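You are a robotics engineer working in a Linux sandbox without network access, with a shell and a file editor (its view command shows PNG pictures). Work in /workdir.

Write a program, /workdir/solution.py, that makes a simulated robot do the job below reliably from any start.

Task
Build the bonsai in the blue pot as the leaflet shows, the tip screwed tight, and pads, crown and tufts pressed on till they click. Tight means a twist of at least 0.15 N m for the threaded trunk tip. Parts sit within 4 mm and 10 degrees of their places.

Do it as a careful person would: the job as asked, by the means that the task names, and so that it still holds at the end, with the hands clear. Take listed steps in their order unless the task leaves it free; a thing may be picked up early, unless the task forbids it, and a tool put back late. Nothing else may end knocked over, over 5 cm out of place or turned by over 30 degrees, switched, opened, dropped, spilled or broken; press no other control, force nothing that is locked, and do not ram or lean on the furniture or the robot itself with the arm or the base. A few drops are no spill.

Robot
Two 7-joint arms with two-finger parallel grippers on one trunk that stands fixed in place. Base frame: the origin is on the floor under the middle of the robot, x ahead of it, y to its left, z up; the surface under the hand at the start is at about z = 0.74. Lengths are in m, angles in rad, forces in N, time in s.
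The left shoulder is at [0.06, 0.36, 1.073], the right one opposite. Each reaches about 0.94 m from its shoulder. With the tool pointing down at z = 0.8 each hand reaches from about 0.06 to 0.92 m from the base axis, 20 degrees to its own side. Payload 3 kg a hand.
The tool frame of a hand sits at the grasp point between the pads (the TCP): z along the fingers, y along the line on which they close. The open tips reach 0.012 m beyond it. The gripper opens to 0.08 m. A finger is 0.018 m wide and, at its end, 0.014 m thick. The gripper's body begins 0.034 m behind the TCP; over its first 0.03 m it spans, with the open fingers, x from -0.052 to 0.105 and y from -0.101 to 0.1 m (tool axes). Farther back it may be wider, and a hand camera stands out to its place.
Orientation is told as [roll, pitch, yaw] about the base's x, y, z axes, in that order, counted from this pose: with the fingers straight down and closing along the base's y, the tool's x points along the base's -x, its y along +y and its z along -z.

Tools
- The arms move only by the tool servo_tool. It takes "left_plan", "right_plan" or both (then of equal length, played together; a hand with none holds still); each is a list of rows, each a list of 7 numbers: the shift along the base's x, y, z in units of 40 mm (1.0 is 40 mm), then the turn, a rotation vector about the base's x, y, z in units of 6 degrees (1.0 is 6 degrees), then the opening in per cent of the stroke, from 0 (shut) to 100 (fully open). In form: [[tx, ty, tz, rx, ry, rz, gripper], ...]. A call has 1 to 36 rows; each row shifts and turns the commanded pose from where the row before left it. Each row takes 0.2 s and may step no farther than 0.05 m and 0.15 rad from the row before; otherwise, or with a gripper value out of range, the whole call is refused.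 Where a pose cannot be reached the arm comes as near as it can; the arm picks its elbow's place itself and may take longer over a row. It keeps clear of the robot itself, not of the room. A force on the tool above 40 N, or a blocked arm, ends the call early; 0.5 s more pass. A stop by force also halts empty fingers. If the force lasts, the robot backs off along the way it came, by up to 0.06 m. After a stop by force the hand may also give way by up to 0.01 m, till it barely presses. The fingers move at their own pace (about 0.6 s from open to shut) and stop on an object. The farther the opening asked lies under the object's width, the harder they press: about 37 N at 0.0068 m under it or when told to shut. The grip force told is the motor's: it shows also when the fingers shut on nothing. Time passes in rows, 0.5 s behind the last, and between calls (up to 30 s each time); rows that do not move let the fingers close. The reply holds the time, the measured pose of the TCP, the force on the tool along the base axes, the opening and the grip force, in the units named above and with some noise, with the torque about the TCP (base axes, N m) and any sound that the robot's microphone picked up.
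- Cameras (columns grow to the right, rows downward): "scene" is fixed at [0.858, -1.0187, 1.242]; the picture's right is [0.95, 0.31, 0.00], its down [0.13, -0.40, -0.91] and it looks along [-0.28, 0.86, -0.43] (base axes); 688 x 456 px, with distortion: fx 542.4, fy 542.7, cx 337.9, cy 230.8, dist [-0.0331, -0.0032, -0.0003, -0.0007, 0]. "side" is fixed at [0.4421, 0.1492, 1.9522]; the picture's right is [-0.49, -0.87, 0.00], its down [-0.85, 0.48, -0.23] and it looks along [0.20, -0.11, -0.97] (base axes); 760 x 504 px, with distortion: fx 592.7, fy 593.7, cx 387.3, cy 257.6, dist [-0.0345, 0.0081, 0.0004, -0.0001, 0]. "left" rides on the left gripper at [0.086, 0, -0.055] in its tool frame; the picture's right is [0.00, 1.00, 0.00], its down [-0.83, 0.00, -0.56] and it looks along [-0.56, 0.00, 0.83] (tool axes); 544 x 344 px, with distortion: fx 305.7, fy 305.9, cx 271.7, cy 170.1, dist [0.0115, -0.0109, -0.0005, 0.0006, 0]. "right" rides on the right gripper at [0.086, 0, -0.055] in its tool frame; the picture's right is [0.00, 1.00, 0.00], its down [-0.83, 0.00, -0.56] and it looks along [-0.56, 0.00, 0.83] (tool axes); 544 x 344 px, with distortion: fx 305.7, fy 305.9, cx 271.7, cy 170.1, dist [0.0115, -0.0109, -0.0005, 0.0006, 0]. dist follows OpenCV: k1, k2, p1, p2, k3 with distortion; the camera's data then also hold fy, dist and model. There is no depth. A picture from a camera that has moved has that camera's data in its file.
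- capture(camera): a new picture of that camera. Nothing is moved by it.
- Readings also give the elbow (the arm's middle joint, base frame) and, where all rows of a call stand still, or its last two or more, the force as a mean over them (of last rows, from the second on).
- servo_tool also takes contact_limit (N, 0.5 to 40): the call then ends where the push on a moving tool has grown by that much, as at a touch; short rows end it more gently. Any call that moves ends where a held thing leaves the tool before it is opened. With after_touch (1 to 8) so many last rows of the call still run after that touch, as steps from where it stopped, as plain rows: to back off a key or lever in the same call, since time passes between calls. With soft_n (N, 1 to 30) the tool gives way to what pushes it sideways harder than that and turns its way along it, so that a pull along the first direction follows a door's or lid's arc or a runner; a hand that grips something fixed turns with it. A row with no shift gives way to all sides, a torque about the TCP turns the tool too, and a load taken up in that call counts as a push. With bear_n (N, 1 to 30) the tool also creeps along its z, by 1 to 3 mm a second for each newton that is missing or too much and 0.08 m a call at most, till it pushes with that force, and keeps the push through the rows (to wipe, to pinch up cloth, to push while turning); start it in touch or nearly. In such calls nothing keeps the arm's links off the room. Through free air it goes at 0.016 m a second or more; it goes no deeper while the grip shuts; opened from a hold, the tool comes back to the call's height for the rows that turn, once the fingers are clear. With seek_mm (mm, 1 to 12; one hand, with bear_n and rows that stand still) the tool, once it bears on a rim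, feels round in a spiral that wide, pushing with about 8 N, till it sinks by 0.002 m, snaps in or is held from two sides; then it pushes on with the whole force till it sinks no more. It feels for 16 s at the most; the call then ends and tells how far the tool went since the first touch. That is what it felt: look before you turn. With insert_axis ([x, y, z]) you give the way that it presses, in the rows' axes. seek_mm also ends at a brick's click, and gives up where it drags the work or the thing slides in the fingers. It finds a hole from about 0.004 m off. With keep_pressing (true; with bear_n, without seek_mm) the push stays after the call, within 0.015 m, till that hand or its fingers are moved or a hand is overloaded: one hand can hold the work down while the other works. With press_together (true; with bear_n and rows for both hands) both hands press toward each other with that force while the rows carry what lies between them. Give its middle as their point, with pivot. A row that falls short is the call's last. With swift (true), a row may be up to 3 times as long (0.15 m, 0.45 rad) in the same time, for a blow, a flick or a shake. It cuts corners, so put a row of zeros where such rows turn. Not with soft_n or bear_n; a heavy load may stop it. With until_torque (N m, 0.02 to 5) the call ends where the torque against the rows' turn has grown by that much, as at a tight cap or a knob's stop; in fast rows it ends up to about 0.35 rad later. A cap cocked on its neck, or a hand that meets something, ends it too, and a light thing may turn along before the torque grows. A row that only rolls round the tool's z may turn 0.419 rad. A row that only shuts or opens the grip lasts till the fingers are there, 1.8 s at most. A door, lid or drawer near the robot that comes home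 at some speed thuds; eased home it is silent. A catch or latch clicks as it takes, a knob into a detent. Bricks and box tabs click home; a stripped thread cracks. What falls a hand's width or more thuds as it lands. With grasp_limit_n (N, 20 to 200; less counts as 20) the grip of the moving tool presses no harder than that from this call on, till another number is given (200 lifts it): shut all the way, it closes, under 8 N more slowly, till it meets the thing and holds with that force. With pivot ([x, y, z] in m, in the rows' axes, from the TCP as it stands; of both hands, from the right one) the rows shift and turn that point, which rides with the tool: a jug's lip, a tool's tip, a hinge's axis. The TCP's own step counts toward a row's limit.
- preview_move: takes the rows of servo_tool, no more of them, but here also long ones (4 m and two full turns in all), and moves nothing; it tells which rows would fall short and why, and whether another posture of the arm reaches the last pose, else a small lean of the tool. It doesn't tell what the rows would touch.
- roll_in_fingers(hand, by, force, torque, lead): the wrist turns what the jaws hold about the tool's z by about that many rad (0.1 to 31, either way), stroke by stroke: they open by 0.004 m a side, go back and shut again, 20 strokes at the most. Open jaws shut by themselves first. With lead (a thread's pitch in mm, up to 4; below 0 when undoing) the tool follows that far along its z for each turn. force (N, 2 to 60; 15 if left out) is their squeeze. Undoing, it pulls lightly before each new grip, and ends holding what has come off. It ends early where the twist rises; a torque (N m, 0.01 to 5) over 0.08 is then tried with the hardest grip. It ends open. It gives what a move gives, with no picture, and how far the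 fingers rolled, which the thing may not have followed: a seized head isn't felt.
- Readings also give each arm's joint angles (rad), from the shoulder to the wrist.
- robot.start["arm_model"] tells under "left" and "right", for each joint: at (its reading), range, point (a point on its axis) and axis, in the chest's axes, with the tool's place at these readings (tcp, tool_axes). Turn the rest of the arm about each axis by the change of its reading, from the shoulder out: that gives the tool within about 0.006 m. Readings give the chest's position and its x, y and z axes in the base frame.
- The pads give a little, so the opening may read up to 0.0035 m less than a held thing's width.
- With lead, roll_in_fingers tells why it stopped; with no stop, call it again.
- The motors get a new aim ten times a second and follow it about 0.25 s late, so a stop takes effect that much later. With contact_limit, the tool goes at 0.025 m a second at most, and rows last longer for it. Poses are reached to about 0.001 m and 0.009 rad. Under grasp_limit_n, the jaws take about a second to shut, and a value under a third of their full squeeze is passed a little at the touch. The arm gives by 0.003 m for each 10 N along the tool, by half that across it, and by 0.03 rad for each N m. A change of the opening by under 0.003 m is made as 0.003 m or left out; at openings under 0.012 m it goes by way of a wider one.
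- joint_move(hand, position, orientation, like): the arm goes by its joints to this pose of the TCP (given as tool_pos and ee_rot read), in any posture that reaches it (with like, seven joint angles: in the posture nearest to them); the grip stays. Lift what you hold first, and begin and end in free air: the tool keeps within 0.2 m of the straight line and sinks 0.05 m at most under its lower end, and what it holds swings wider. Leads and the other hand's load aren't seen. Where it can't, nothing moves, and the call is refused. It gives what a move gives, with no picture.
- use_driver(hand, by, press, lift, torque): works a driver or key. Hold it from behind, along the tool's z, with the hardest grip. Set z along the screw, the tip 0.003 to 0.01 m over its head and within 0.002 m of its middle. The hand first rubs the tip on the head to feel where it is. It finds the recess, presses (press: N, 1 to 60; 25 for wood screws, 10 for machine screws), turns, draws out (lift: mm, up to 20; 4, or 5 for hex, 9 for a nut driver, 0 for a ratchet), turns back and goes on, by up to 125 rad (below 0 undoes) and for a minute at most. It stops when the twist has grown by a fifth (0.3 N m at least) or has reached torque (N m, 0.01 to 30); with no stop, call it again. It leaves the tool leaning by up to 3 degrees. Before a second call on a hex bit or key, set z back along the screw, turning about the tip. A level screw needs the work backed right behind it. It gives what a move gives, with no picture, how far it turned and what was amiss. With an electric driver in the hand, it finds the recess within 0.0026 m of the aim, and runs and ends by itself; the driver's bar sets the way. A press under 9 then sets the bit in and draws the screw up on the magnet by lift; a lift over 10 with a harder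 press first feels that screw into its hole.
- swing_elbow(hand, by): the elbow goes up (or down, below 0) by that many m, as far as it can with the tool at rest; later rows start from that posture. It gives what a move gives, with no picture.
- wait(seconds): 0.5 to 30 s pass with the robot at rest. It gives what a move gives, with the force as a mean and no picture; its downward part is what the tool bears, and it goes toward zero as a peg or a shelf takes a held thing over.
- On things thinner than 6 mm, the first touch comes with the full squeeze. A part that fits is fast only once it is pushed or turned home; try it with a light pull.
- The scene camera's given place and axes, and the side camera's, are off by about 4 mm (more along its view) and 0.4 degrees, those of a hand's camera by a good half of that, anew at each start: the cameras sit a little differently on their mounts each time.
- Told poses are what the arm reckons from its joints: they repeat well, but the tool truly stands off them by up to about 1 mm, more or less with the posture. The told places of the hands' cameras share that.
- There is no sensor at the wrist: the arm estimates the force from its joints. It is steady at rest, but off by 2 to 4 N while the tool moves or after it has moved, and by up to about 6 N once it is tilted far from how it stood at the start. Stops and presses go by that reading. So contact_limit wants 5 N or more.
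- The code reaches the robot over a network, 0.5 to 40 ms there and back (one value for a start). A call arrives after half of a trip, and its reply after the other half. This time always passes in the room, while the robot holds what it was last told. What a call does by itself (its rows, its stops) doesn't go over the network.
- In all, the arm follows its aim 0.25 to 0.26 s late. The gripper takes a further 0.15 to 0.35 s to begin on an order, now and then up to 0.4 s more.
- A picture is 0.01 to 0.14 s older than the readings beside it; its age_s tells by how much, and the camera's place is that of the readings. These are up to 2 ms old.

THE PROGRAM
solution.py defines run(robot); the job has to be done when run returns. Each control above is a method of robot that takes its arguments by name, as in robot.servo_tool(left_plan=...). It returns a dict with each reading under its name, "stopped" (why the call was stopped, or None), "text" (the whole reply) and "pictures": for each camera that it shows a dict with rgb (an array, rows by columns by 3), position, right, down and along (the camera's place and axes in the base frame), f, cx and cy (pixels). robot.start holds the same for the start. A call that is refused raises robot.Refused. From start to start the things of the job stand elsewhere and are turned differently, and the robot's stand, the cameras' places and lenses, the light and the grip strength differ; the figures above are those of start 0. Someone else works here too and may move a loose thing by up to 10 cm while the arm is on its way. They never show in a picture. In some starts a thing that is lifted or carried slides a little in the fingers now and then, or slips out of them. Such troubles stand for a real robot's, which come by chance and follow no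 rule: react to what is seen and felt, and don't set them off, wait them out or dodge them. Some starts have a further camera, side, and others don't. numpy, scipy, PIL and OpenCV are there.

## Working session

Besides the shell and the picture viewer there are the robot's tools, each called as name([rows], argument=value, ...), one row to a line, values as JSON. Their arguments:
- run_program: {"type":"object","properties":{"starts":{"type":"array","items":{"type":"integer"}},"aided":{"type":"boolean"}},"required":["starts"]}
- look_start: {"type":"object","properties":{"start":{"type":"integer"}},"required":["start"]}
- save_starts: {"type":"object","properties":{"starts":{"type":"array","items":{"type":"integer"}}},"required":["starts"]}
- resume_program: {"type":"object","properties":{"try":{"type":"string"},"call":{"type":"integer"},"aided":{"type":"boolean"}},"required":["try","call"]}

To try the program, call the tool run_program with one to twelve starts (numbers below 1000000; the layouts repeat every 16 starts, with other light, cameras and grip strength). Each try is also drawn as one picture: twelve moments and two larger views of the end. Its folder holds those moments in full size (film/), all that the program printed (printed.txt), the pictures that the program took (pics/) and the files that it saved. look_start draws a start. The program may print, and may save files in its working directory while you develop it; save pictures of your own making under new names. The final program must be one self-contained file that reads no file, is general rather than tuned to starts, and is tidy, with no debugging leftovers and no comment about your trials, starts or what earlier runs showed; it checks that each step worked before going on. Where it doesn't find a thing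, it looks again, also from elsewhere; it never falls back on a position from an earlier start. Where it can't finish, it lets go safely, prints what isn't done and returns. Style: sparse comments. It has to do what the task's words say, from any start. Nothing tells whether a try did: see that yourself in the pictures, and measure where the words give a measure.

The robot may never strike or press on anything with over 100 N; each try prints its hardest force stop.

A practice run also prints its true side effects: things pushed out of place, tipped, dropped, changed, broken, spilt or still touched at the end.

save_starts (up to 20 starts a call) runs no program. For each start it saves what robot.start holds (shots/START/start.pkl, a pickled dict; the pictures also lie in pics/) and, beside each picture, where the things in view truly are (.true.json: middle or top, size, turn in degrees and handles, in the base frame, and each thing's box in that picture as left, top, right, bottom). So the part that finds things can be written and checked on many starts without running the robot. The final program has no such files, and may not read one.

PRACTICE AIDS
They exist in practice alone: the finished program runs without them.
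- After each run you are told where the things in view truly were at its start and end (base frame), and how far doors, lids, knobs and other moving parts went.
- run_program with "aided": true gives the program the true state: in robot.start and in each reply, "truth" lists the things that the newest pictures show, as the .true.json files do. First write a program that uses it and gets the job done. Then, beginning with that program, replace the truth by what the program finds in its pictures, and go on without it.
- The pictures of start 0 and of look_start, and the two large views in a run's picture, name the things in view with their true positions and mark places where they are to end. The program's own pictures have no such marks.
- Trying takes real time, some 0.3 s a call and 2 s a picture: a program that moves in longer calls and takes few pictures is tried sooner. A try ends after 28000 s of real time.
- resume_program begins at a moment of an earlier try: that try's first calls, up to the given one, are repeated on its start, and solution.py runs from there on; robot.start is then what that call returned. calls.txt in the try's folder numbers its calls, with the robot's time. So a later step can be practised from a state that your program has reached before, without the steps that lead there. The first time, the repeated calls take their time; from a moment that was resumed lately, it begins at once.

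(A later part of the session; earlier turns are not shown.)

```bash
cd /workdir; cat src/f_find.py
```

```text
# ---------------------------------------------------------------- finding things on the table

CELL = 0.0025
TABLE_HEIGHT, BOARD_HEIGHT = 0.74, 0.009
TIP_LEAN = np.radians(112)  # the tip rests on its taper


class Grid:
    """A patch of the table seen from above."""

    def __init__(self, low, high):
        self.low = np.array(low, float)
        self.xy = np.stack(np.meshgrid(*(np.arange(a, b, CELL) for a, b in zip(low, high)), indexing="ij"), -1)

    def at(self, z):
        return np.dstack([self.xy, np.full(self.xy.shape[:2], z)])

    def fuse(self, views, hidden, z, *names):
        """The named colours at height z, averaged over the views; near, steep views count most."""
        points = self.at(z)
        total, weights = np.zeros((len(names), *points.shape[:2])), np.full(points.shape[:2], 1e-6)
        for view, mask in zip(views, hidden):
            uv, way = view.project(points), view.camera[:3, 3] - points
            weight = view.inside(uv) * (1 - view.sample(uv, np.float32(mask)))
            weight = weight * (0.3 * way[..., 2] / (way ** 2).sum(-1)) ** 3
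            for layer, name in zip(total, names):
                layer += weight * view.sample(uv, view.layer(name))
            weights += weight
        return total / weights

    def peaks(self, score, least, apart):
        """The cells of a score's peaks, the highest first."""
        score, found = score.copy(), []
        while score.max() > least and len(found) < 16:
            best = np.unravel_index(score.argmax(), score.shape)
            found.append(best)
            score[np.linalg.norm(self.xy - self.xy[best], axis=-1) < apart] = 0
        return found


def disc_mean(image, radius):
    n = int(radius / CELL) + 1
    kernel = ramp(np.hypot(*np.mgrid[-n:n + 1, -n:n + 1]), radius / CELL + 0.5, radius / CELL - 0.5)
    return cv2.filter2D(image, -1, kernel / kernel.sum())


def largest_patch(mask):
    _, labels, stats, _ = cv2.connectedComponentsWithStats(np.uint8(mask))
    return labels == 1 + stats[1:, cv2.CC_STAT_AREA].argmax() if mask.any() else mask


def table_colour(views):
    points = Grid((0.45, -0.45), (0.85, 0.45)).at(TABLE_HEIGHT)
    pixels = np.vstack([view.sample(uv)[view.inside(uv)] for view in views for uv in [view.project(points)]])
    pixels = pixels[(pixels.mean(1) > 0.8 * np.median(pixels.mean(1))) & (pixels[:, 2] > 0.6 * pixels[:, 0])]
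    return np.median(pixels[pixels.max(1) <= max(250, np.percentile(pixels.max(1), 15))], axis=0)


def find_table(views, hidden):
    """The table top's least and greatest x and y."""
    grid = Grid((0.1, -0.95), (1.05, 0.95))
    top = largest_patch(disc_mean(grid.fuse(views, hidden, TABLE_HEIGHT, "table")[0], 0.005) > 0.5)
    rows, columns = (np.flatnonzero(top.sum(axis) > 0.25 * top.sum(axis).max()) for axis in (1, 0))
    return grid.xy[rows[0], columns[0]], grid.xy[rows[-1], columns[-1]]


def find_board(grid, views, hidden):
    """The outline of the wooden board, or None."""
    patch = largest_patch(disc_mean(grid.fuse(views, hidden, TABLE_HEIGHT + BOARD_HEIGHT, "board")[0], 0.005) > 0.5)
    if patch.sum() * CELL ** 2 < 0.015:
        return None
    return cv2.boxPoints(cv2.minAreaRect(np.float32(grid.xy[patch] / MM))) * MM


def find_leaflet(views, rng):
    """The corners of the leaning leaflet, from features matched between pictures, or None."""
    sift, points = cv2.SIFT_create(), [np.zeros((0, 3))]
    features = [sift.detectAndCompute(cv2.resize(np.uint8(v.rgb[..., 1]), None, fx=2, fy=2), None) for v in views]
    for (a, (keys_a, looks_a)), (b, (keys_b, looks_b)) in combinations(zip(views, features), 2):
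        if min(len(keys_a), len(keys_b)) < 2:
            continue
        matches = [m for m, n in cv2.BFMatcher().knnMatch(looks_a, looks_b, k=2) if m.distance < 0.8 * n.distance]
        if not matches:
            continue
        ray_a = a.rays(np.array([keys_a[m.queryIdx].pt for m in matches]) / 2 - 0.25)
        ray_b = b.rays(np.array([keys_b[m.trainIdx].pt for m in matches]) / 2 - 0.25)
        base, normal = b.camera[:3, 3] - a.camera[:3, 3], np.cross(ray_a, ray_b)
        depth = (np.cross(base, ray_b) * normal).sum(1) / ((normal ** 2).sum(1) + 1e-9)
        good = (np.abs(unit(normal) @ base) < 0.004) & (np.linalg.norm(normal, axis=1) > 0.15) & (depth > 0.1)
        points.append((a.camera[:3, 3] + ray_a * depth[:, None])[good])
    points = np.vstack(points)
    points = points[(np.abs(points[:, 2] - TABLE_HEIGHT - 0.16) < 0.14) & (np.abs(points[:, 0] - 0.9) < 0.35)]
    best = []
    for _ in range(600 if len(points) > 20 else 0):
        p = rng.choice(points, 3, replace=False)
        normal = unit(np.cross(p[1] - p[0], p[2] - p[0]))
        if 0.3 < abs(normal[2]) < 0.8:
            best = max(best, points[np.abs((points - p[0]) @ normal) < 0.005], key=len)
    if len(best) < 20:
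        return None
    middle = best.mean(0)
    normal = np.linalg.svd(best - middle, full_matrices=False)[2][2]
    across = unit(np.cross(UP, normal))
    upward = np.cross(normal, across)
    low, high = np.percentile((best - middle) @ across, [1, 99])
    margin = max(0.02, (LEAFLET_WIDTH - high + low) / 2 + 0.005)
    foot = middle - upward * (middle[2] - TABLE_HEIGHT) / upward[2]
    return np.array([foot + across * side + upward * up for side in (low - margin, high + margin) for up in (0, 0.32)])


def find_pot(grid, views, hidden):
    """The pot's rough pose from its blue rim round green moss, up to half a turn, or None."""
    rim, moss = np.float32(grid.fuse(views, hidden, TABLE_HEIGHT + RIM_TOP * MM, "rim", "leaf"))
    rim, n = disc_mean(rim, 0.004), int(0.13 / CELL)
    offsets = np.dstack(np.mgrid[-n:n + 1, -n:n + 1]) * CELL
    best = 0.55, None
    for yaw in np.radians(np.arange(0, 180, 3)):
        edge = (np.abs(offsets @ yawed(yaw)[:2, :2]) - np.array(POT_HALF) * MM + 0.003).max(-1)
        score = sum(cv2.filter2D(image, -1, kernel / kernel.sum(), borderType=cv2.BORDER_CONSTANT) for image, kernel in
                    ((rim, np.abs(edge) < 0.003), (moss, np.abs(edge + 0.015) < 0.008)))
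        if score.max() > best[0]:
            place = grid.xy[np.unravel_index(score.argmax(), score.shape)]
            best = score.max(), pose(yawed(yaw), [*place, TABLE_HEIGHT])
    return best[1]


def best_views(views, hidden, point, count=3):
    """The nearest, steepest views that show the point, with their masks."""
    around = point + ring(0, 0, 0, 0.02, 6)

    def merit(pair):
        view, mask = pair
        uv, way = view.project(around), view.camera[:3, 3] - point
        return np.mean(view.inside(uv) * (1 - view.sample(uv, np.float32(mask)))) ** 3 * way[2] / (way @ way)

    return tuple(map(list, zip(*sorted(zip(views, hidden), key=merit, reverse=True)[:count])))


def doubt(across, height, tilt, yaw):
    return np.array([across, across, height, tilt, tilt, yaw])


def fit_best(model, starts, views, hidden, spread, reaches=(5, 3, 2)):
    return max((fit_pose(model, T, views, spread, reaches, hidden=hidden) for T in starts), key=Fit.share)


def on_bark(name, poses, views, hidden):
    """For each pose of a section, how well its twigs lie on bark."""
    spine = np.vstack([twig_line(nodes)[0][2:] for nodes in SECTIONS[name][3]]) * MM
    points, score = spine @ poses[:, :3, :3].transpose(0, 2, 1) + poses[:, None, :3, 3], 0
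    for view, mask in zip(views, hidden):
        uv = view.project(points)
        seen = view.inside(uv) * (1 - view.sample(uv, np.float32(mask)))
        lines = cv2.GaussianBlur(view.layer("bark"), (0, 0), 1) - cv2.GaussianBlur(view.layer("bark"), (0, 0), 8)
        score += (seen * (view.sample(uv, lines) - 0.05)).mean(1)
    return score, points[..., 2].min(1)


def spun(lean, point, place):
    """Poses with that lean at every yaw, with the part's point at the place."""
    turns = [yawed(yaw) @ lean for yaw in np.radians(np.arange(0, 360, 4))]
    return np.array([pose(R, place - R @ point) for R in turns])


def section_starts(name, disc, views, hidden, floor):
    """The likeliest poses of a standing section whose disc is at that point."""
    middle = np.array([*SECTIONS[name][1][:2], SECTION_HEIGHT]) * MM
    leans = [np.zeros(3), *ring(0, 0, 0, 0.17, 6), *ring(0, 0, 0, 0.34, 10)]
    poses = np.vstack([spun(turn(lean), middle, disc) for lean in leans])
    score, lowest = on_bark(name, poses, views, hidden)
    return poses[np.argsort(20 * np.maximum(floor - lowest, 0) - poses[:, 2, 2] - 1.5 * score)[:3]]


def fit_lying(name, xy, views, hidden, floor):
    """The best fit of a section that rests on some face of its hull with its trunk over xy."""
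    middle = UP * SECTION_HEIGHT * MM / 2
    weight = 0.8 * middle + 0.2 * twig_balls(name)[:, :3].mean(0)
    faces = ConvexHull(MODELS[name].points).equations
    feet = weight - faces[:, :3] * (faces @ np.r_[weight, 1])[:, None]
    steady = (feet @ faces[:, :3].T + faces[:, 3]).max(1) < 1e-5
    starts = []
    for down in np.unique(faces[steady, :3].round(1), axis=0):
        T = grounded(name, pose(align(down + 1e-3, -UP)), floor)
        poses = spun(T[:3, :3], middle, np.r_[xy, apply(T, middle)[2]])
        starts.append(poses[on_bark(name, poses, views, hidden)[0].argmax()])
    return fit_best(BARE_MODELS[name], starts, views, hidden, doubt(0.005, 0.002, 0.1, 0.1), (7, 5, 3, 2))


def grounded(kind, T, floor):
    return shifted(T, UP * (floor - apply(T, MODELS[kind].points)[:, 2].min()))


def middle_of(kind):
    return UP * PROFILES[kind][-1][0] * 0.45 * MM


def resting(kind, xy, floor, tilt=0.0, yaw=0.0):
    """The pose of a round part with its middle over xy."""
    R = yawed(yaw) @ turn([0, tilt, 0])
    return grounded(kind, pose(R, np.r_[xy, 0] - R @ middle_of(kind)), floor)


def postures(kind):
    """The tilts and yaws in which a round part can lie."""
    side = [(TIP_LEAN if kind == "tip" else np.pi / 2, yaw) for yaw in np.radians(np.arange(0, 360, 30))]
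    return [(0, 0), *side] + [(np.pi, 0)] * (kind in LEAFY)


def underside_seen(kind, T, views, hidden):
    """From -1 to 1: whether the pictures show the smooth underside with its dark socket where this pose has it."""
    radius, votes = PROFILES[kind][0][1], []
    smooth = apply(T, np.vstack([ring(0, 0, 0, r, 24) for r in np.linspace(6, 0.8 * radius, 4)]) * MM)
    socket = apply(T, np.vstack([ring(0, 0, 0, r, 12) for r in (0, 1.5, 3)]) * MM)
    for view, mask in zip(views, hidden):
        uv = view.project(smooth)
        if unit(T[:3, 3] - view.camera[:3, 3]) @ T[:3, 2] > 0.35 and view.inside(uv).all() and not view.sample(
                uv, np.uint8(mask)).any():
            low, middle, high = np.percentile(view.sample(uv).sum(-1), [15, 50, 85])
            votes.append(high - low < 0.2 * middle and view.sample(view.project(socket)).sum(-1).min() < 0.75 * middle)
    return 2 * np.mean(votes) - 1 if votes else 0.0


def fit_posture(kind, middles, views, hidden):
    """The best fit of a round part that may lie any way up, with its middle near one of these points."""
    fits = []
    for middle, (tilt, yaw) in product(middles, postures(kind)):
        R = yawed(yaw) @ turn([0, tilt, 0])
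        fit = fit_pose(MODELS[kind], pose(R, middle - R @ middle_of(kind)), views, doubt(0.006, 0.006, 0.06, 0.2),
                       (12, 9, 6, 4, 3), hidden)
        merit = fit.seen.sum() / (len(fit.seen) + 20) + 0.04 * (tilt == 0)
        fits.append((merit + 0.3 * underside_seen(kind, fit.T, views, hidden) if kind in LEAFY else merit, fit))
    return max(fits, key=lambda pair: pair[0])[1]


class Part:
    """A loose part; it is not `sure` where it may have tumbled, and `perched` where it lies on the pot."""

    def __init__(self, kind, T, sure=True, perched=False):
        self.kind, self.T, self.sure, self.perched = kind, T, sure, perched

    @property
    def tumbled(self):
        return self.kind != "tip" and tilt_of(self.T) > (0.7 if self.kind in SECTIONS else 0.25)

    @property
    def astray(self):
        """Whether it has to be put on the table the right way up before it can be built in."""
        return self.perched or self.tumbled

    @property
    def model(self):
        return BARE_MODELS[self.kind] if self.kind in SECTIONS and self.tumbled else MODELS[self.kind]

    @property
    def releases(self):
        """Tilts and heights to let it go at, the best first: a tumbled part is to rock onto its foot or else its side."""
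        tilt = tilt_of(self.T)
        if self.kind == "tip" or tilt < 0.8:
            return [(TIP_LEAN * (tilt > 1.2), 0)]
        heights = (0, 0.035, 0.07) if self.kind in SECTIONS else (0, 0.015, 0.03)
        return [(less, height) for less in np.radians([20, 45, 75, 90]) if less < tilt - 0.4 for height in heights]


def find_parts(grid, views, hidden, floor_at, wanted, known=()):
    """The loose parts of the wanted kinds; the known ones help to tell the rocks apart."""
    floor = floor_at(grid.low)
    leaf, lime, tuft, stone, bark, *ground = grid.fuse(views, hidden, floor + 0.014,
                                                       "leaf", "lime", "tuft", "stone", "bark", "table", "board")
    tuft = tuft * (disc_mean(np.maximum(*ground), 0.035) > 0.25)

    def fit_at(cell, kind, ways=((0, 0),), spread=doubt(0.004, 0.0005, 0.01, 0.001)):
        xy = grid.xy[cell]
        return fit_best(MODELS[kind], [resting(kind, xy, floor_at(xy), *way) for way in ways],
                        *best_views(views, hidden, np.r_[xy, floor]), spread, (6, 5, 3, 2))

    blobs = [(("crown", "pad") if disc_mean(lime, 0.018)[cell] > 0.55 else ("pad", "crown"), cell)
             for cell in grid.peaks(disc_mean(leaf, 0.022), 0.4, 0.04)]
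    blobs += [(("tuft",), cell) for cell in grid.peaks(disc_mean(tuft, 0.012) - disc_mean(tuft, 0.035), 0.35, 0.025)]
    parts = []
    for kinds, cell in blobs:
        if fit_at(cell, kinds[0]).share() > 0.85:
            parts.append(Part(kinds[0], resting(kinds[0], grid.xy[cell], floor_at(grid.xy[cell]))))
            continue
        fits = {kind: fit_at(cell, kind, postures(kind)) for kind in kinds}
        kind = max(kinds, key=lambda kind: fits[kind].share() + 0.15 * (kind == kinds[0]))
        if fits[kind].share() > 0.55:
            parts.append(Part(kind, fits[kind].T, sure=False))

    def unclaimed(colour, radius, least):
        taken = np.vstack([[9, 9, 9, 0]] + [placed(part.T, BALLS[part.kind]) for part in parts])
        cells = grid.peaks(disc_mean(colour, radius) - disc_mean(colour, 0.035), least, 0.025)
        return [cell for cell in cells if np.linalg.norm(taken[:, :2] - grid.xy[cell], axis=1).min() > 0.007]

    names, doubtful = [name for name in SECTIONS if name in wanted], {}
    for name, colour in zip(names, grid.fuse(views, hidden, floor + 0.03, *names)):
        score = disc_mean(colour, SECTIONS[name][2] * MM) * ramp(disc_mean(bark, 0.03), 0.02, 0.1)
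        fits = [Fit(None)]
        for cell in grid.peaks(score - disc_mean(colour, 0.03), 0.15, 0.03)[:3]:
            disc = np.r_[grid.xy[cell], floor_at(grid.xy[cell]) + SECTION_HEIGHT * MM]
            near = best_views(views, hidden, disc)
            starts = section_starts(name, disc, *near, floor)
            fits.append(fit_best(MODELS[name], starts, *near, doubt(0.005, 0.005, 0.2, 0.1)))
        fit = max(fits, key=Fit.share)
        if fit.share() > 0.6:
            parts.append(Part(name, fit.T))
        else:
            doubtful[name] = fit
    for name, fit in doubtful.items():
        places = [np.r_[grid.xy[cell], floor_at(grid.xy[cell])] for cell in unclaimed(bark, 0.011, 0.25)[:4]]
        fits = [fit_lying(name, place[:2], *best_views(views, hidden, place), place[2]) for place in places]
        fit = max([fit] + [other for other in fits if other.share() > 0.65], key=Fit.share)
        if fit.share() > 0.45:
            parts.append(Part(name, fit.T))

    if "tip" in wanted:
        fits = [fit_at(cell, "tip", postures("tip"), doubt(0.004, 0.002, 0.1, 0.3))
                for cell in unclaimed(bark, 0.011, 0.25)[:4]]
        parts += [Part("tip", grounded("tip", fit.T, floor_at(fit.T[:2, 3])))
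                  for fit in sorted(fits, key=Fit.share)[-1:] if fit.share() > 0.45]

    rocks, cells = [kind for kind in HOLLOWS if kind in wanted], unclaimed(stone, 0.009, 0.25)[:6]
    if rocks and cells:
        fits = [[fit_at(cell, kind) for kind in rocks] for cell in cells]
        radii = np.sqrt([disc_mean(stone, 0.022)[cell] for cell in cells]) * 23
        merit = np.array([[fit.share() for fit in row] for row in fits]) - 2 * np.abs(
            np.log(radii[:, None] / [HOLLOWS[kind][2] for kind in rocks]))
        merit += [[any(part.kind == kind and norm(part.T[:2, 3] - grid.xy[cell]) < 0.01 for part in known)
                   for kind in rocks] for cell in cells]
        parts += [Part(rocks[k], fits[i][k].T) for i, k in zip(*linear_sum_assignment(-merit)) if merit[i, k] > 0]
    return parts
```

```bash
cd /workdir; cat src/g_bench.py src/h_plan.py
```

```text
# ---------------------------------------------------------------- what is known of the bench

STAGE = (0.5, 0.0)  # where both hands reach


class Bench:
    def __init__(self):
        self.floor, self.pot = TABLE_HEIGHT, None
        self.table = self.leaflet = self.board = None
        self.fixtures = self.reserved = self.snags = np.zeros((0, 4))
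        self.loose, self.built = [], []

    def on_board(self, xy, margin=0.0):
        return self.board is not None and cv2.pointPolygonTest(
            np.float32(self.board), tuple(map(float, xy)), True) > -margin

    def floor_at(self, xy):
        return self.floor + BOARD_HEIGHT * self.on_board(xy)

    def parts(self, kind):
        """The loose parts of a kind, the nearest to the pot first."""
        return sorted((part for part in self.loose if part.kind == kind), key=self.distance)

    def count(self):
        return Counter(part.kind for part in self.loose)

    def distance(self, part):
        return norm(part.T[:2, 3] - self.pot[:2, 3])

    def near_pot(self):
        return [part for part in self.loose if self.distance(part) < 0.3 and not part.perched]

    def balls(self, without=(), built=None, pot=None):
        """All obstacles but the given loose parts; `built` and `pot` look ahead to a later state."""
        pot = self.pot if pot is None else pot
        parts = [placed(part.T, BALLS[part.kind]) for part in self.loose if part not in without]
        if pot is not None:
            parts += [placed(pot @ step.seat, BALLS[step.kind]) for step in built or self.built]
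            parts.append(placed(pot, POT_BALLS))
        return np.vstack([self.fixtures, self.snags, *parts])

    def swept(self, goal):
        """The room that the pot takes on its way to the goal."""
        way = difference(goal, self.pot)
        return np.vstack([placed(nudged(self.pot, way * t), POT_BALLS[POT_BALLS[:, 2] < MOSS * MM + 0.001])
                          for t in np.linspace(0, 1, int(norm(way[:3]) / 0.02) + 3)])

    def in_way(self, balls):
        return [part for part in self.loose if ball_gap([placed(part.T, BALLS[part.kind])], balls)[0] < 0.005]

    def looks_bare(self, balls, views):
        """Whether the pictures show no part's colour on the table under these balls."""
        grid = Grid(balls[:, :2].min(0) - 0.02, balls[:, :2].max(0) + 0.02)
        colours = grid.fuse(views, self.masks(views, self.pot_bodies()), self.floor + 0.014, "leaf", "tuft", "stone", "bark")
        under = np.zeros(colours.shape[1:], np.uint8)
        cv2.fillConvexPoly(under, cv2.convexHull(np.int32((balls[:, 1::-1] - grid.low[::-1]) / CELL)), 1)
        return (disc_mean(colours.max(0), 0.009) * under).max() < 0.45

    def pot_spots(self, around, radii):
        """Poses round about to which the pot can slide; first those with little in the way, and toward the robot."""
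        spots = []
        for radius, way, yaw in product(radii, np.radians([0, 30, -30, 60, -60, 90, -90]), np.radians([0, 20, -20])):
            T = nudged(around, np.r_[-radius * yawed(way)[:, 0], UP * yaw])
            swept = self.swept(T)
            outline = swept[(swept[:, 2] < self.floor + 0.02)]
            if not any(self.on_board(p[:2], 0.002) for p in outline[::2]) and ball_gap([outline], self.fixtures)[0] > -0.002:
                spots.append((len(self.in_way(swept)) + abs(way) + abs(yaw) + 20 * radius, T))
        yield from (T for _, T in sorted(spots, key=lambda spot: spot[0]))

    def pot_model(self, only=None):
        """The pot with all that is built, or `only` one step's part in its own frame; the rest just hides things."""
        stack = sum(step.kind in SECTIONS for step in self.built)
        pieces = tray_pieces()
        if not any(step.kind == "tip" for step in self.built):
            pieces += rod_pieces(min(STUMP_TOP + SECTION_PITCH * stack, ROD_TOP - 1))
        if only:
            pieces = [(BLANK, points) for _, points in pieces]
        for step in self.built:
            shown = step is only if only else step.kind in SECTIONS
            swell = 1 if shown or step.kind in SECTIONS else 1.08
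            pieces += [(material if shown else BLANK, apply(step.seat, points * swell * MM) / MM)
                       for material, points in part_pieces(step.kind)]
        frame = inverse(only.seat) if only else np.eye(4)
        return Model([(material, apply(frame, points * MM) / MM) for material, points in pieces])

    def tree_bodies(self):
        return [body for step in self.built for body in MODELS[step.kind].bodies(self.pot @ step.seat)]

    def pot_bodies(self):
        x, y = POT_HALF
        return [apply(self.pot, box(-x, x, -y, y, 0, RIM_TOP) * MM), *self.pot_model().bodies(self.pot)]

    def masks(self, views, bodies=()):
        """For each view, the mask of the hand, the leaflet and the given bodies."""
        if self.leaflet is not None:
            bodies = [*bodies, np.vstack([self.leaflet, self.leaflet * [1, 1, 0] + UP * self.floor])]
        return [view.mask(bodies) for view in views]

    def map_fixtures(self, views):
        leaflet = find_leaflet(views, np.random.default_rng(0))
        self.leaflet = self.leaflet if leaflet is None else leaflet
        hidden = self.masks(views)
        self.table = find_table(views, hidden)
        self.board = find_board(Grid(*self.table), views, hidden)
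        self.map_obstacles()

    def map_obstacles(self):
        balls = [np.zeros((0, 4))]
        if self.leaflet is not None:
            sides = [spaced(self.leaflet[i:i + 2], 0.014) for i in (0, 2)]
            lines = [*zip(*sides), *((p, [*p[:2], self.floor]) for side in sides for p in side)]
            behind = unit((self.leaflet[1] - self.leaflet[0]) * [1, 1, 0]) * 0.006
            balls += [balls_at(spaced(line, 0.014) + behind, 0.008) for line in lines]
        if self.board is not None:
            corners = np.c_[self.board, np.full(4, self.floor + BOARD_HEIGHT - 0.003)]
            balls.append(balls_at(spaced([*corners, corners[0]], 0.006), 0.0035))
            balls += [balls_at(spaced([p, p + corners[3] - corners[0]], 0.013), 0.003) for p in spaced(corners[:2], 0.013)]
            yaw = (heading(corners[1] - corners[0]) + np.pi / 4) % (np.pi / 2) - np.pi / 4
            balls.append(placed(pose(yawed(yaw), corners.mean(0) + UP * 0.003), board_balls()))
        self.fixtures = np.vstack(balls)

    def find_pot(self, views):
        hidden = self.masks(views)
        rough = find_pot(Grid(*self.table), views, hidden)
        starts = [] if rough is None else [shifted(rough, UP * (self.floor - rough[2, 3])) @ pose(yawed(flip))
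                                           for flip in (0, np.pi)]
        fits = []
        for T in starts + [self.pot] * (self.pot is not None):
            near, masks = best_views(views, hidden, T[:3, 3], 4)
            fits.append(fit_pose(self.pot_model(), T, near, doubt(0.006, 0.001, 0.002, 0.06), (8, 6, 4, 3), masks))
        fits = [fit for fit in fits if fit.share(RIM) > 0.3]
        if fits:
            self.pot = max(fits, key=lambda fit: fit.share(IN_MOSS, STEEL, BARK, DISC)).T
        return bool(fits)

    def fit_pot(self, views):
        return fit_pose(self.pot_model(), self.pot, views, doubt(0.0015, 0.0004, 0.001, 0.015), (8, 5, 3, 2),
                        self.masks(views))

    def find_parts(self, views, wanted):
        """Finds the parts on the table; one that turns up anew may have tumbled."""
        low, high = self.table
        hidden = self.masks(views, self.pot_bodies())
        known, self.loose = [part for part in self.loose if not part.perched], []
        for new in find_parts(Grid(low - 0.005, high - 0.01), views, hidden, self.floor_at, wanted, known):
            part = next((old for old in known if old.kind == new.kind and old not in self.loose
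                         and norm(old.T[:2, 3] - new.T[:2, 3]) < 0.025), None)
            if part is None:
                part, new.sure = new, new.sure and not (known or self.built)
            part.T = new.T
            self.loose.append(part)

    def find_perched(self, kind, views):
        """The best fit of a part that may have fallen onto the pot or the tree."""
        bodies = self.tree_bodies() + [body for part in self.loose for body in MODELS[part.kind].bodies(part.T)]
        hidden = self.masks(views, bodies)
        top = max([MOSS * MM] + [step.place[2, 3] + 0.03 for step in self.built]) + 0.04
        cells = np.mgrid[-0.14:0.14:0.005, -0.11:0.13:0.005, MOSS * MM:top:0.005]
        points = apply(self.pot, cells.reshape(3, cells.shape[1], -1).T)
        colour = "stone" if kind in HOLLOWS else {"crown": "lime", "tip": "bark"}.get(kind, kind)
        radius, score = GRIPS[kind][1] * MM / 2, 0
        for view, mask in zip(views, hidden):
            size = radius * view.focal[0] / norm(view.camera[:3, 3] - points.mean((0, 1)))
            layer = np.where(mask, 0, view.layer(colour) - 0.3).astype(np.float32)
            uv = view.project(points)
            score += view.inside(uv) * view.sample(uv, cv2.GaussianBlur(layer, (0, 0), size / 2))
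        middles = []
        for _ in range(4):
            middles.append(points.reshape(-1, 3)[score.argmax()])
            score[np.linalg.norm(points - middles[-1], axis=-1) < 0.02] = -np.inf
        if kind in SECTIONS:
            starts = [T for disc in middles for T in section_starts(kind, disc, views, hidden, self.floor)]
            return fit_best(MODELS[kind], starts, views, hidden, doubt(0.005, 0.005, 0.3, 0.1), (10, 7, 5, 3, 2))
        return fit_posture(kind, middles, views, hidden)

    def free_spots(self, part, tilt, near=STAGE):
        """Roomy poses with that tilt on the bare table."""
        grid = Grid(*self.table)
        last = np.array(grid.xy.shape[:2]) - 1
        free = np.pad(np.ones(last - 1, np.uint8), 1)
        cells = np.int32(np.clip((np.vstack([self.balls(), self.reserved])[:, :2] - grid.low) / CELL, 0, last))
        free[cells[:, 0], cells[:, 1]] = 0
        room = cv2.distanceTransform(free, cv2.DIST_L2, 5) * CELL
        places = grid.xy[::6, ::6].reshape(-1, 2)
        under_tree = ramp(np.linalg.norm(places - apply(self.pot, np.r_[ROD, 0] * MM)[:2], axis=1), 0.24, 0.16)
        spots = []
        for yaw, spin in product(YAWS[::3], YAWS[::9 if part.kind in SECTIONS else 18] if tilt else YAWS[:1]):
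            T = grounded(part.kind, yaw @ pose(turn([0, tilt, 0])) @ spin, self.floor)
            points = apply(T, MODELS[part.kind].points[::5])
            cells = np.int32(np.clip((places[:, None] + points[:, :2] - grid.low) / CELL, 0, last))
            least = room[cells[..., 0], cells[..., 1]].min(1)
            merit = np.minimum(least, 0.1 if part.tumbled else 0.05) - 0.1 * (np.linalg.norm(places - near, axis=1) + under_tree)
            merit[least < 0.02] = -np.inf
            for _ in range(4):
                if np.isfinite(merit.max()):
                    place = places[merit.argmax()]
                    spots.append(shifted(T, [*place, 0]))
                    merit[np.linalg.norm(places - place, axis=1) < 0.06] = -np.inf
        return np.reshape(spots, (-1, 4, 4))


# ---------------------------------------------------------------- choosing how to carry a part

# the height on a part's axis at which the pads close, and its width there, in mm
GRIPS = {"large rock": (19, 36), "medium rock": (15, 28.5), "small rock": (13, 22.5), "tuft": (9, 28), "pad": (9, 51.5),
         "crown": (11, 57.5), "tip": (9, 26.5), "red": (14, 41), "yellow": (14, 37.5), "blue": (14, 35),
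         "white": (14, 32), "orange": (14, 29.5)}
COLLAR_WIDTH, ROD_WIDTH, STUD_WIDTH = 0.013, 0.009, 0.007
PLAY_TO_PICK, PLAY_TO_LEAVE = 0.009, 0.005
HIGH, LOW = 0.11, 0.045  # heights to look from
LEANS = (0, -15, 15, -28, 28, -41)


def grip_point(kind):
    height = GRIPS[kind][0]
    foot, top = np.array(SECTIONS[kind][:2])[:, :2] if kind in SECTIONS else np.zeros((2, 2))
    return np.r_[foot + (top - foot) * height / SECTION_HEIGHT, height] * MM


class Hold:
    """A part's pose in the tool frame, its width there, and how far above its seat the hand has to let it go."""

    def __init__(self, cost, T, width, drop=0.0):
        self.cost, self.T, self.width, self.drop = cost, T, width, drop


def holds_at(point, width, turns, leans, touches):
    """Holds of a point; `touches` are where it meets the pads, as the tool's x and z in mm."""
    for lean, (x, z), (cost, R) in product(leans, touches, turns):
        R = turn([0, np.radians(lean), 0]) @ DOWNWARD @ R
        yield Hold(cost + abs(lean) / 90 + (abs(x) + z - 2.5) / 12, pose(R, np.array([x, 0, z]) * MM - R @ point), width)


def round_holds(kind, rough):
    leans = [8, 15, 22, 29, 36, 43, 49, 55, *range(65, 146, 10), 130, 140] + [151, 158, 165, 175] * rough
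    leans = [0, *(s * lean for lean in leans for s in (-1, 1))]
    turns = [(0.0, np.eye(3))] + [(1.0, turn([roll, 0, 0])) for roll in (-0.2, 0.2) if rough]
    return holds_at(grip_point(kind), GRIPS[kind][1] * MM, turns, leans, [(0, 2.5), (0, 5), (0, 7.5), (-4, 8), (4, 8)])


def askew_holds():
    """Holds of the lying tip at any turn of the hand, even end to end."""
    for T in YAWS:
        R = T[:3, :3] @ turn([0, TIP_LEAN, 0])
        middle, span = UP * 0.013, MODELS["tip"].points @ R[1]
        middle = middle + R[1] * ((span.min() + span.max()) / 2 - middle @ R[1])
        yield from holds_at(middle, np.ptp(span), [(0.6 + 2 * abs(R[1, 2]), R)], (*LEANS, -35, -47),
                            [(0, 2.5), (0, 5), (0, 8)])


def section_holds(kind, rough):
    # a slanted trunk tips in jaws that close along its slant
    slants = np.abs(YAWS[:, 1, :2] @ np.subtract(*SECTIONS[kind][:2])[:2])
    turns = [(0.1 * slant + (slant > 1.8), T[:3, :3]) for slant, T in zip(slants, YAWS) if rough or slant < 1.8]
    groups = [(holds_at(grip_point(kind), GRIPS[kind][1] * MM, turns, LEANS, [(0, 2.5), (0, 5), (0, 8), (0, 11)]),
               twig_balls(kind))]
    for nodes in SECTIONS[kind][3] if rough else ():
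        collar = np.r_[nodes[-1][:2], PEG_FOOT - 1.5] * MM
        groups.append((holds_at(collar, COLLAR_WIDTH, [(1.5, T[:3, :3]) for T in YAWS], LEANS, [(0, 7)]), BALLS[kind]))
    for group, body in groups:
        for hold in group:
            tools = np.array([shifted(inverse(hold.T), UP * rise) for rise in (0, 0.012, 0.03)])
            if hand_gap(tools, hold.width + PLAY_TO_PICK, body).min() > 0.0025:
                yield hold


def twig_holds(kind):
    """Holds of a twig from any side."""
    for nodes, i in product(SECTIONS[kind][3], (5, 8)):
        line, radii = twig_line(nodes)
        along = align(line[i + 1] - line[i - 1], (1, 0, 0))
        turns = [(2.5, yawed(flip) @ turn([roll, 0, 0]) @ along) for flip in (0, np.pi) for roll in np.arange(24) * np.pi / 12]
        for hold in holds_at(line[i] * MM, 2 * radii[i] * MM, turns, (0, -28, 28), [(0, 7)]):
            tools = np.array([inverse(shifted(hold.T, UP * back)) for back in (0, 0.012, 0.03)])
            if hand_gap(tools, hold.width + PLAY_TO_PICK, BALLS[kind]).min() > 0.002:
                yield hold


def drop_of(hold, entry):
    """How far a section is above its seat when the rod through it comes near the hand."""
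    depths = np.arange(0.03, entry, 0.003)
    tools = np.array([shifted(inverse(hold.T), -UP * depth) for depth in depths]).reshape(-1, 4, 4)
    blocked = depths[hand_gap(tools, OPEN, balls_at([0, 0, 0], 0.0055)) < 0.002]
    return entry - blocked[0] + 0.003 if len(blocked) else 0.0


@cache
def holds(kind, entry=None):
    """The ways to hold a part for a seat with that entry, or else just to move it aside; the best first."""
    options = list((section_holds if kind in SECTIONS else round_holds)(kind, entry is None))
    if entry is None:
        options += askew_holds() if kind == "tip" else twig_holds(kind) if kind in SECTIONS else []
    elif kind in SECTIONS:
        for hold in options:
            hold.drop = drop_of(hold, entry)
            hold.cost += hold.drop / 0.05
    elif kind == "tip":
        for hold in options:
            hold.cost += 0.6 * (hold.T[0, 2] < 0 and hold.T[2, 2] > -0.6)  # the camera would look from below
    else:
        options = [hold for hold in options if hand_height(inverse(hold.T)[None], hold.width + PLAY_TO_PICK)[0] > 0.0015]
    return sorted(options, key=lambda hold: hold.cost)


def swinging_holds(kind):
    """Holds of a twig's collar that close round the rod's axis."""
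    options = []
    for x, y, _ in (nodes[-1] for nodes in SECTIONS[kind][3]):
        turns = [(abs(off), yawed(off + flip - heading((x, y)))) for off in (0, -0.3, 0.3) for flip in (0, np.pi)]
        options += holds_at(np.array([x, y, PEG_FOOT - 1.5]) * MM, COLLAR_WIDTH, turns, LEANS, [(0, 7)])
    return sorted(options, key=lambda hold: hold.cost)


def pot_holds(built):
    """Holds of the pot by the highest thing that is fast on it: the rod, its stud or the tip."""
    kinds, handle = [step.kind for step in built], (ROD_TOP - 11, ROD_WIDTH, 2.5)
    if "tip" in kinds:
        handle = ROD_TOP + 12, GRIPS["tip"][1] * MM, 5
    elif "orange" in kinds:
        handle = STUD_TOP - 4, STUD_WIDTH, 8
    height, width, touch = handle
    turns = [(0.2 * (k % 2), yawed(k * np.pi / 2)) for k in range(4)]
    options = holds_at(np.r_[ROD, height] * MM, width, turns, (0, -15, 15, -28), [(0, touch)])
    return sorted(options, key=lambda hold: hold.cost)


def equivalents(kind, T):
    """The poses that a part cannot be told from."""
    if kind in SECTIONS:
        return T[None]
    spins = YAWS if tilt_of(T) < 0.5 else np.vstack([YAWS, YAWS @ pose(yawed(np.radians(5)))])
    return pose(yawed(heading(T[:3, 2])) @ turn([0, tilt_of(T), 0]), T[:3, 3]) @ spins


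class Visit:
    """Poses of a part, at one of which the hand is to take or leave it among these obstacles."""

    def __init__(self, poses, balls, floor, play=PLAY_TO_PICK, entry=0.0):
        self.poses, self.balls, self.floor, self.play, self.entry = poses, balls, floor, play, entry

    def costs(self, hand, hold):
        tools = pose(None, UP * hold.drop * (self.entry > 0)) @ self.poses @ inverse(hold.T)
        return hand.rate(tools, hold.width + self.play, self.balls, self.floor, HIGH + max(self.entry - hold.drop, 0))


class Plan:
    """A hand, its hold, and the part's poses at the first and the last visit."""

    def __init__(self, cost, hand, hold, poses):
        self.cost, self.hand, self.hold, self.start, self.goal = cost, hand, hold, poses[0], poses[-1]


def plan_carry(hands, options, *visits, enough=0.0):
    """The cheapest hand and hold that serve all the visits (or any that cost less than `enough`), or None."""
    best, least = None, np.inf
    for hold, hand in product(options, hands):
        if hold.cost > least - 0.1 or least < enough:
            break
        total, poses = hold.cost, []
        for visit in visits:
            costs = visit.costs(hand, hold)
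            total += costs.min()
            poses.append(visit.poses[costs.argmin()])
            if total >= least:
                break
        else:
            best, least = Plan(total, hand, hold, poses), total
    return best
```

```bash
cd /workdir; sed -n 1,330p src/i_job.py
```

```text
# ---------------------------------------------------------------- the job

SURVEY = [(0.40, 0.42, -22), (0.58, 0.42, -18), (0.62, 0.42, 12), (0.62, 0.24, 12), (0.62, 0.08, -15), (0.40, 0.10, -22)]
SURVEY_HEIGHT = 0.34
AWKWARD, FEASIBLE = 2.0, 9.0  # costs of a plan; for an awkward one the bare pot is rather shifted
POT_SHIFTS, SEAT_MARGIN = (0.04, 0.08, 0.12), 0.0015
THREAD_LEAD, THREAD_TURN, TIGHT = 1.5, 27, 0.18  # mm, rad, N m
ATTEMPTS = 8


class Builder:
    def __init__(self, robot):
        readings = dict(robot.start)
        self.hands = [Hand(robot, name, readings) for name in HANDS]
        self.bench, self.steps = Bench(), leaflet_steps()
        self.pot_home = None
        for hand in self.hands:
            hand.off_limits = self.other(hand).parked_balls()

    # -- getting about

    def other(self, hand):
        return self.hands[hand is self.hands[0]]

    def park(self, hand):
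        if norm(difference(hand.tool, hand.home)) > 0.02:
            hand.travel(hand.home, self.bench.balls(), self.bench.floor)

    def move(self, hand, goal):
        self.park(self.other(hand))
        hand.travel(goal, self.bench.balls(), self.bench.floor)

    # -- looking

    def survey(self):
        views = {hand: [] for hand in self.hands}
        for hand in self.hands:
            hand.opening = OPEN
            for x, y, pitch in SURVEY:
                self.move(hand, facing((x, hand.side * y, self.bench.floor + SURVEY_HEIGHT), 0, pitch))
                views[hand].append(hand.look())
            hand.gain[:] = 1 / table_colour(views[hand])
        return sum(views.values(), [])

    def look_round(self, hand, point, distance, count):
        """Pictures of a point from reachable poses that differ as much as they can."""
        bench, sight = self.bench, apply(hand.camera, UP * distance)
        tools = [facing((0, 0, 0), yaw, pitch) for yaw in range(0, 360, 20) for pitch in (-35, -15, 10)]
        tools = np.array([shifted(T, point - apply(T, sight)) for T in tools])
        costs = hand.rate(tools, OPEN, bench.balls() + [0, 0, 0, 0.015], bench.floor + 0.08, 0)
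        tools, chosen = tools[costs < max(0.6, np.sort(costs)[2 * count])], []
        while len(chosen) < min(count, len(tools)):
            chosen.append(max(tools, key=lambda T: min(norm(difference(T, U)[3:]) for U in chosen or tools[:1])))
        views = []
        for T in sorted(chosen, key=lambda T: hand.chain.solve(T[None])[0][0, 6]):
            self.move(hand, T)
            views.append(hand.look())
        return views

    def calibrate(self, survey):
        """Learns how the hand cameras really sit, from pictures of the pot and of the fingers."""
        bench, mounts = self.bench, [hand.mount for hand in self.hands]
        views = sum((self.look_round(hand, apply(bench.pot, UP * 0.1), 0.235, 4) for hand in self.hands[::-1]), [])
        views += [view for view in survey if view.inside(view.project(bench.pot[:3, 3]), 30)]
        model, hidden, pot = bench.pot_model(), bench.masks(views), bench.pot
        for fingers in (False, True):
            pot = fit_pose(model, pot, views, doubt(0.005, 0.003, 0.003, 0.05), (8, 8, 6, 4, 3, 2), hidden, mounts, fingers).T
        if sum(fit_pose(model, pot, [view], np.full(6, 1e-4), (2,), [mask]).belied(0.4)
               for view, mask in zip(views, hidden)) > 1:
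            for mount in mounts:
                mount[:] = 0
            raise Trouble("the pot moved while it was looked at")
        bench.floor = pot[2, 3]
        bench.pot = self.pot_home = pose(yawed(heading(pot[:3, 0])), pot[:3, 3])

    def take_stock(self):
        """Finds the pot and all loose parts afresh."""
        bench, before, views = self.bench, self.bench.pot, self.survey()
        bench.map_fixtures(views)
        if not bench.find_pot(views):
            raise Trouble("the pot was not found")
        if self.pot_home is None:
            self.calibrate(views)
        elif norm(bench.pot[:2, 3] - before[:2, 3]) > 0.02:
            self.pot_home = bench.pot
        wanted, closer = Counter(step.kind for step in self.steps if step not in bench.built), []
        bench.find_parts(views, wanted)
        if wanted - bench.count():
            closer = sum((self.look_round(hand, apply(bench.pot, UP * 0.09), 0.25, 4) for hand in self.hands[::-1]), [])
            self.refit_pot(closer)
            bench.find_parts(views + closer, wanted)
        for part in [part for part in bench.loose if not part.sure and part.kind not in (*SECTIONS, "tip")]:
            self.inspect(part)
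        for kind in wanted - bench.count() if closer else ():
            self.search_pot(kind, closer)

    def retake_stock(self):
        """Takes stock in the midst of plans that rest on the pot's place."""
        home = self.pot_home
        self.take_stock()
        if self.pot_home is not home:
            raise Trouble("the pot has been moved")

    def inspect(self, part):
        """Looks closely at which way up a part lies."""
        bench, middle = self.bench, apply(part.T, middle_of(part.kind))
        views = self.look_round(self.hands[int(middle[1] < 0)], middle, 0.19, 3)
        if views:
            fit = fit_posture(part.kind, [middle], views, bench.masks(views, bench.pot_bodies()))
            part.sure, xy = tilt_of(fit.T) < 0.2, fit.T[:2, 3]
            part.T = resting(part.kind, xy, bench.floor_at(xy)) if part.sure else fit.T
            if fit.share() < 0.35:
                bench.loose.remove(part)

    def search_pot(self, kind, views):
        """Looks on the pot for a part that is missing from the table; it may have dropped into its place."""
        bench, step = self.bench, self.steps[len(self.bench.built)]
        if kind == step.kind and kind not in LEAFY:
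            bench.built.append(step)
            if self.sits(step, views, 0.002, step.entry * (kind == "tip")):
                return
            bench.built.remove(step)
        fit = bench.find_perched(kind, views)
        if fit.share() > 0.55:
            bench.loose.append(Part(kind, fit.T, perched=True))

    def refit_part(self, part, views):
        bench, T = self.bench, part.T
        free = part.kind in SECTIONS or part.perched or tilt_of(T) > 0.1
        spread = doubt(0.004, 0.003, 0.06, 0.1) if free else doubt(0.004, 0.0005, 0.005, 0.001)
        hidden = bench.masks(views, bench.tree_bodies() if part.perched else bench.pot_bodies())
        fit = fit_pose(part.model, T, views, spread, (10, 6, 4, 3), hidden)
        if fit.belied(0.25 if part.kind in HOLLOWS else 0.45):
            raise Trouble(f"the {part.kind} is not where it was")
        part.T = fit.T if part.kind in SECTIONS else untwisted(fit.T, T)

    def refit_pot(self, views):
        bench, fit = self.bench, self.bench.fit_pot(views)
        if fit.latest > 80 and fit.belied(0.33):
            raise Trouble("the pot is not where it was")
        bench.pot = pose(yawed(heading(fit.T[:3, 0])), [*fit.T[:2, 3], bench.floor])
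        return fit.T

    def refit_built(self, step, pot, views, across=0.0007, height=0.0007):
        """Fits a built part; of a section it notes how it is turned on the rod."""
        model, hidden = self.bench.pot_model(step), self.bench.masks(views)
        starts = [pot @ step.place @ pose(yawed(yaw)) for yaw in (0, -0.05, 0.05)] if step.kind in SECTIONS else [pot @ step.seat]
        fit = fit_best(model, starts, views, hidden, doubt(across, height, 0.006, 0.03), (8, 5, 3, 2))
        if step.kind in SECTIONS and fit.share(BARK) > 0.45:
            step.askew = np.clip(difference(fit.T, pot @ step.place)[5], -0.08, 0.08)
        return fit

    def refit_seat(self, step, views):
        """The pose of a step's seat as the pictures from above show it."""
        views = [view for view in views if view.camera[2, 2] < -0.1]
        pot = self.refit_pot(views)
        if step.on is not None:
            fit = self.refit_built(step.on, pot, views)
            pot = fit.T @ inverse(step.on.seat) if fit.share() > 0.4 else pot
        return pot @ step.seat

    @staticmethod
    def fit_held(hand, start, view):
        kind = hand.part.kind
        spread = [0.003, 0.001, 0.003, 0.02, 0.08, 0.02] if kind in SECTIONS else [0.003, 0.001, 0.003, 0.01, 0.05, 0.01]
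        search = [view.from_tool()], None, np.array(spread), (14, 10, 6, 4, 3)
        fit = fit_best(MODELS[kind], [start], *search)
        if fit.belied(0.7):
            slides = [shifted(pose(turn([0, sag, 0])) @ start, -hand.tool[2, :3] * drop * MM)
                      for drop in (-5, 0, 5, 10, 15) for sag in ((0, -0.17, 0.17) if kind in SECTIONS else (0,))]
            slid = fit_best(MODELS[kind], slides, *search)
            fit = slid if slid.share() > fit.share() + 0.1 else fit
        if fit.belied(0.4):
            raise Trouble(f"the {kind} has shifted in the fingers")
        return fit.T if kind in SECTIONS else untwisted(fit.T, start)

    def refit_hold(self, hand, view):
        """Corrects the held part's pose; a round part's uneven outline only tells how far it has slid."""
        kind, seen = hand.part.kind, self.fit_held(hand, hand.seen, view)
        if kind in SECTIONS:
            hand.hold = hand.seen = seen
        elif norm(difference(seen, hand.seen)[:3]) > (0.0045 if kind in HOLLOWS else 0.0023):
            hand.hold, hand.seen = seen @ inverse(hand.seen) @ hand.hold, seen
        if kind in HOLLOWS:
            foot = fit_pose(foot_model(kind), hand.hold, [view.from_tool()], doubt(0.002, 0.002, 0.001, 0.001),
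                            (14, 10, 6, 4, 3, 2))
            if len(foot.seen) > 15 and foot.share() > 0.75:
                hand.hold = pose(hand.hold[:3, :3], foot.T[:3, 3])
        view.load = kind, hand.hold

    # -- planning

    def ahead(self, part, step):
        """The obstacles as they will be when the step's turn comes."""
        bench, index = self.bench, self.steps.index(step)
        gone = {step.kind for step in self.steps[len(bench.built):index]} - {step.kind for step in self.steps[index:]}
        return bench.balls([part] + [other for other in bench.loose if other.kind in gone], self.steps[:index])

    def at_part(self, part, balls):
        return Visit(equivalents(part.kind, part.T), balls, self.bench.floor)

    def at_seat(self, step, balls, pot=None):
        seat = (self.bench.pot if pot is None else pot) @ step.seat
        return Visit(equivalents(step.kind, seat), balls, self.bench.floor, PLAY_TO_LEAVE, step.entry)

    def plan(self, part, step, enough=0.0):
        balls, options = self.ahead(part, step), [] if part.astray else holds(part.kind, step.entry)
        return plan_carry(self.hands, options, self.at_part(part, balls), self.at_seat(step, balls), enough=enough)

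    def serves(self, pot, thing, limit, margin):
        """Whether, with the pot there, a part can be picked up, or a seat be reached at that cost and with that margin."""
        bench = self.bench
        if isinstance(thing, Part):
            balls = np.vstack([bench.balls(bench.loose, pot=pot), placed(pot, POT_BALLS) + [0, 0, 0, 0.003]])
            return plan_carry(self.hands, holds(thing.kind), self.at_part(thing, balls), enough=FEASIBLE) is not None
        pot = shifted(pot, [3 * margin, 0, 0])
        balls = bench.balls(bench.loose, self.steps[:self.steps.index(thing)], pot) + [0, 0, 0, margin]
        plan = plan_carry(self.hands, holds(thing.kind, thing.entry), self.at_seat(thing, balls, pot), enough=limit)
        return plan is not None and plan.cost < limit

    def first_serving(self, pots, things, limit=FEASIBLE, margin=0.0):
        for pot in pots:
            failed = next((thing for thing in things if not self.serves(pot, thing, limit, margin)), None)
            if failed is None:
                return pot
            things = [failed] + [thing for thing in things if thing is not failed]
        return None

    # -- carrying

    def take(self, part, plan):
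        """Picks the part up; False where the closer look shows that the plan won't do."""
        hand, hold, bench, views = plan.hand, plan.hold, self.bench, []
        part.T, hand.opening = plan.start, hold.width + PLAY_TO_PICK
        self.move(hand, shifted(part.T @ inverse(hold.T), UP * HIGH))
        for height in (LOW, 0.03):
            views.append(hand.look())
            self.refit_part(part, views)
            tool = part.T @ inverse(hold.T)
            if not hand.clears(tool, bench.balls([part]), bench.floor):
                return False
            hand.settle(shifted(tool, UP * height))
        if hand.feel(tool) > 0.003:
            bench.snags = np.vstack([bench.snags, hand.fingertips()])
            raise Trouble(f"the fingers met something beside the {part.kind}")
        hand.settle(tool)
        hand.jaws(0)
        if not min(hold.width, GRIPS[part.kind][1] * MM) - 0.009 < hand.width < hold.width + 0.003:
            hand.jaws(hold.width + PLAY_TO_PICK)
            raise Trouble(f"the grip missed the {part.kind}")
        hand.part, hand.hold, hand.gripped = part, inverse(hand.tool) @ part.T, hand.width
        hand.hold[1, 3] = hold.T[1, 3]
        bench.loose.remove(part)
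        hand.seen = hand.hold
        bench.snags = bench.snags[:0]
        rod = apply(bench.pot, np.r_[ROD, STUD_TOP] * MM) - part.T[:3, 3]
        hand.rise(0.04 + max(rod[2], 0) * (norm(rod[:2]) < 0.01), 0.008)
        return True

    @staticmethod
    def let_go(hand):
        hand.jaws(hand.width + PLAY_TO_LEAVE + 0.003)
        hand.part = None

    def set_down(self, hand, goal):
        part, tool = hand.part, goal @ inverse(hand.hold)
        self.move(hand, shifted(tool, UP * LOW))
        spare = hand_height(tool[None], hand.width)[0] - self.bench.floor - 0.001
        hand.feel(shifted(tool, -UP * min(0.004 if part.astray else 0.001, spare)))
        hand.check_load()
        part.sure, part.perched = not part.astray, False
        part.T = grounded(part.kind, hand.tool @ hand.hold, self.bench.floor)
        self.bench.loose.append(part)
        self.let_go(hand)
        hand.rise(LOW, 0.01)

    def move_aside(self, part, step=None):
        """Takes a part to a free spot, given a step to one from which it can go to its seat; tells whether it did."""
        bench, kind, balls = self.bench, part.kind, self.bench.balls([part])
        for tilt, height in part.releases:
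            spots = Visit(pose(None, UP * height) @ bench.free_spots(part, tilt), balls, bench.floor, PLAY_TO_LEAVE)
            plan = len(spots.poses) and plan_carry(self.hands, holds(kind), self.at_part(part, balls), spots)
            if plan:
                break
        if plan and step and not part.astray:
            served = spots.poses[np.isfinite(spots.costs(plan.hand, plan.hold))]
            later = self.ahead(part, step)
            starts = Visit(np.vstack([equivalents(kind, T)[:36:9] for T in served]), later, bench.floor)
            onward = plan_carry(self.hands, holds(kind, step.entry), starts, self.at_seat(step, later))
            if onward:
                spots.poses = equivalents(kind, onward.start)
                plan = plan_carry(self.hands, holds(kind), self.at_part(part, balls), spots) or plan
            elif norm(plan.goal[:2, 3] - part.T[:2, 3]) < 0.12:
                return False
        if plan and self.take(part, plan):
            self.set_down(plan.hand, plan.goal)
            if tilt or kind in SECTIONS or not part.sure:
                self.retake_stock()
        return bool(plan)

    def free_up(self, part, step):
        """Moves the part to a better spot, or else a neighbour out of its way; tells whether it did."""
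        if self.move_aside(part, step):
            return True
        plan = plan_carry(self.hands, holds(part.kind), self.at_part(part, self.bench.balls(self.bench.loose)))
        for other in self.bench.loose[:] if plan else ():
            visit = Visit(plan.start[None], placed(other.T, BALLS[other.kind]), self.bench.floor)
            if other is not part and np.isinf(visit.costs(plan.hand, plan.hold)[0]) and self.move_aside(other):
                return True
        return False

    def reach_for_pot(self, goal):
        """Clears the pot's way to the goal and brings a hand over it; returns that hand's plan, or None."""
        bench, swept = self.bench, self.bench.swept(goal)
        bench.reserved = np.vstack([bench.reserved, swept])
        for rechecked in (False, True):
            for _ in range(8):
                if not any(map(self.move_aside, bench.in_way(swept))):
                    break
            visits = [Visit(T[None], bench.balls(bench.loose, pot=T), bench.floor, 0.02) for T in (bench.pot, goal)]
            plan = plan_carry(self.hands, pot_holds(bench.built), *visits)
            if bench.in_way(swept) or not plan:
                return None
            views = self.look_round(plan.hand, goal[:3, 3], 0.3, 2)
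            plan.hand.opening = plan.hold.width + 0.02
            self.move(plan.hand, shifted(bench.pot @ inverse(plan.hold.T), UP * LOW))
            views.append(plan.hand.look())
            self.refit_pot(views[-1:])
```

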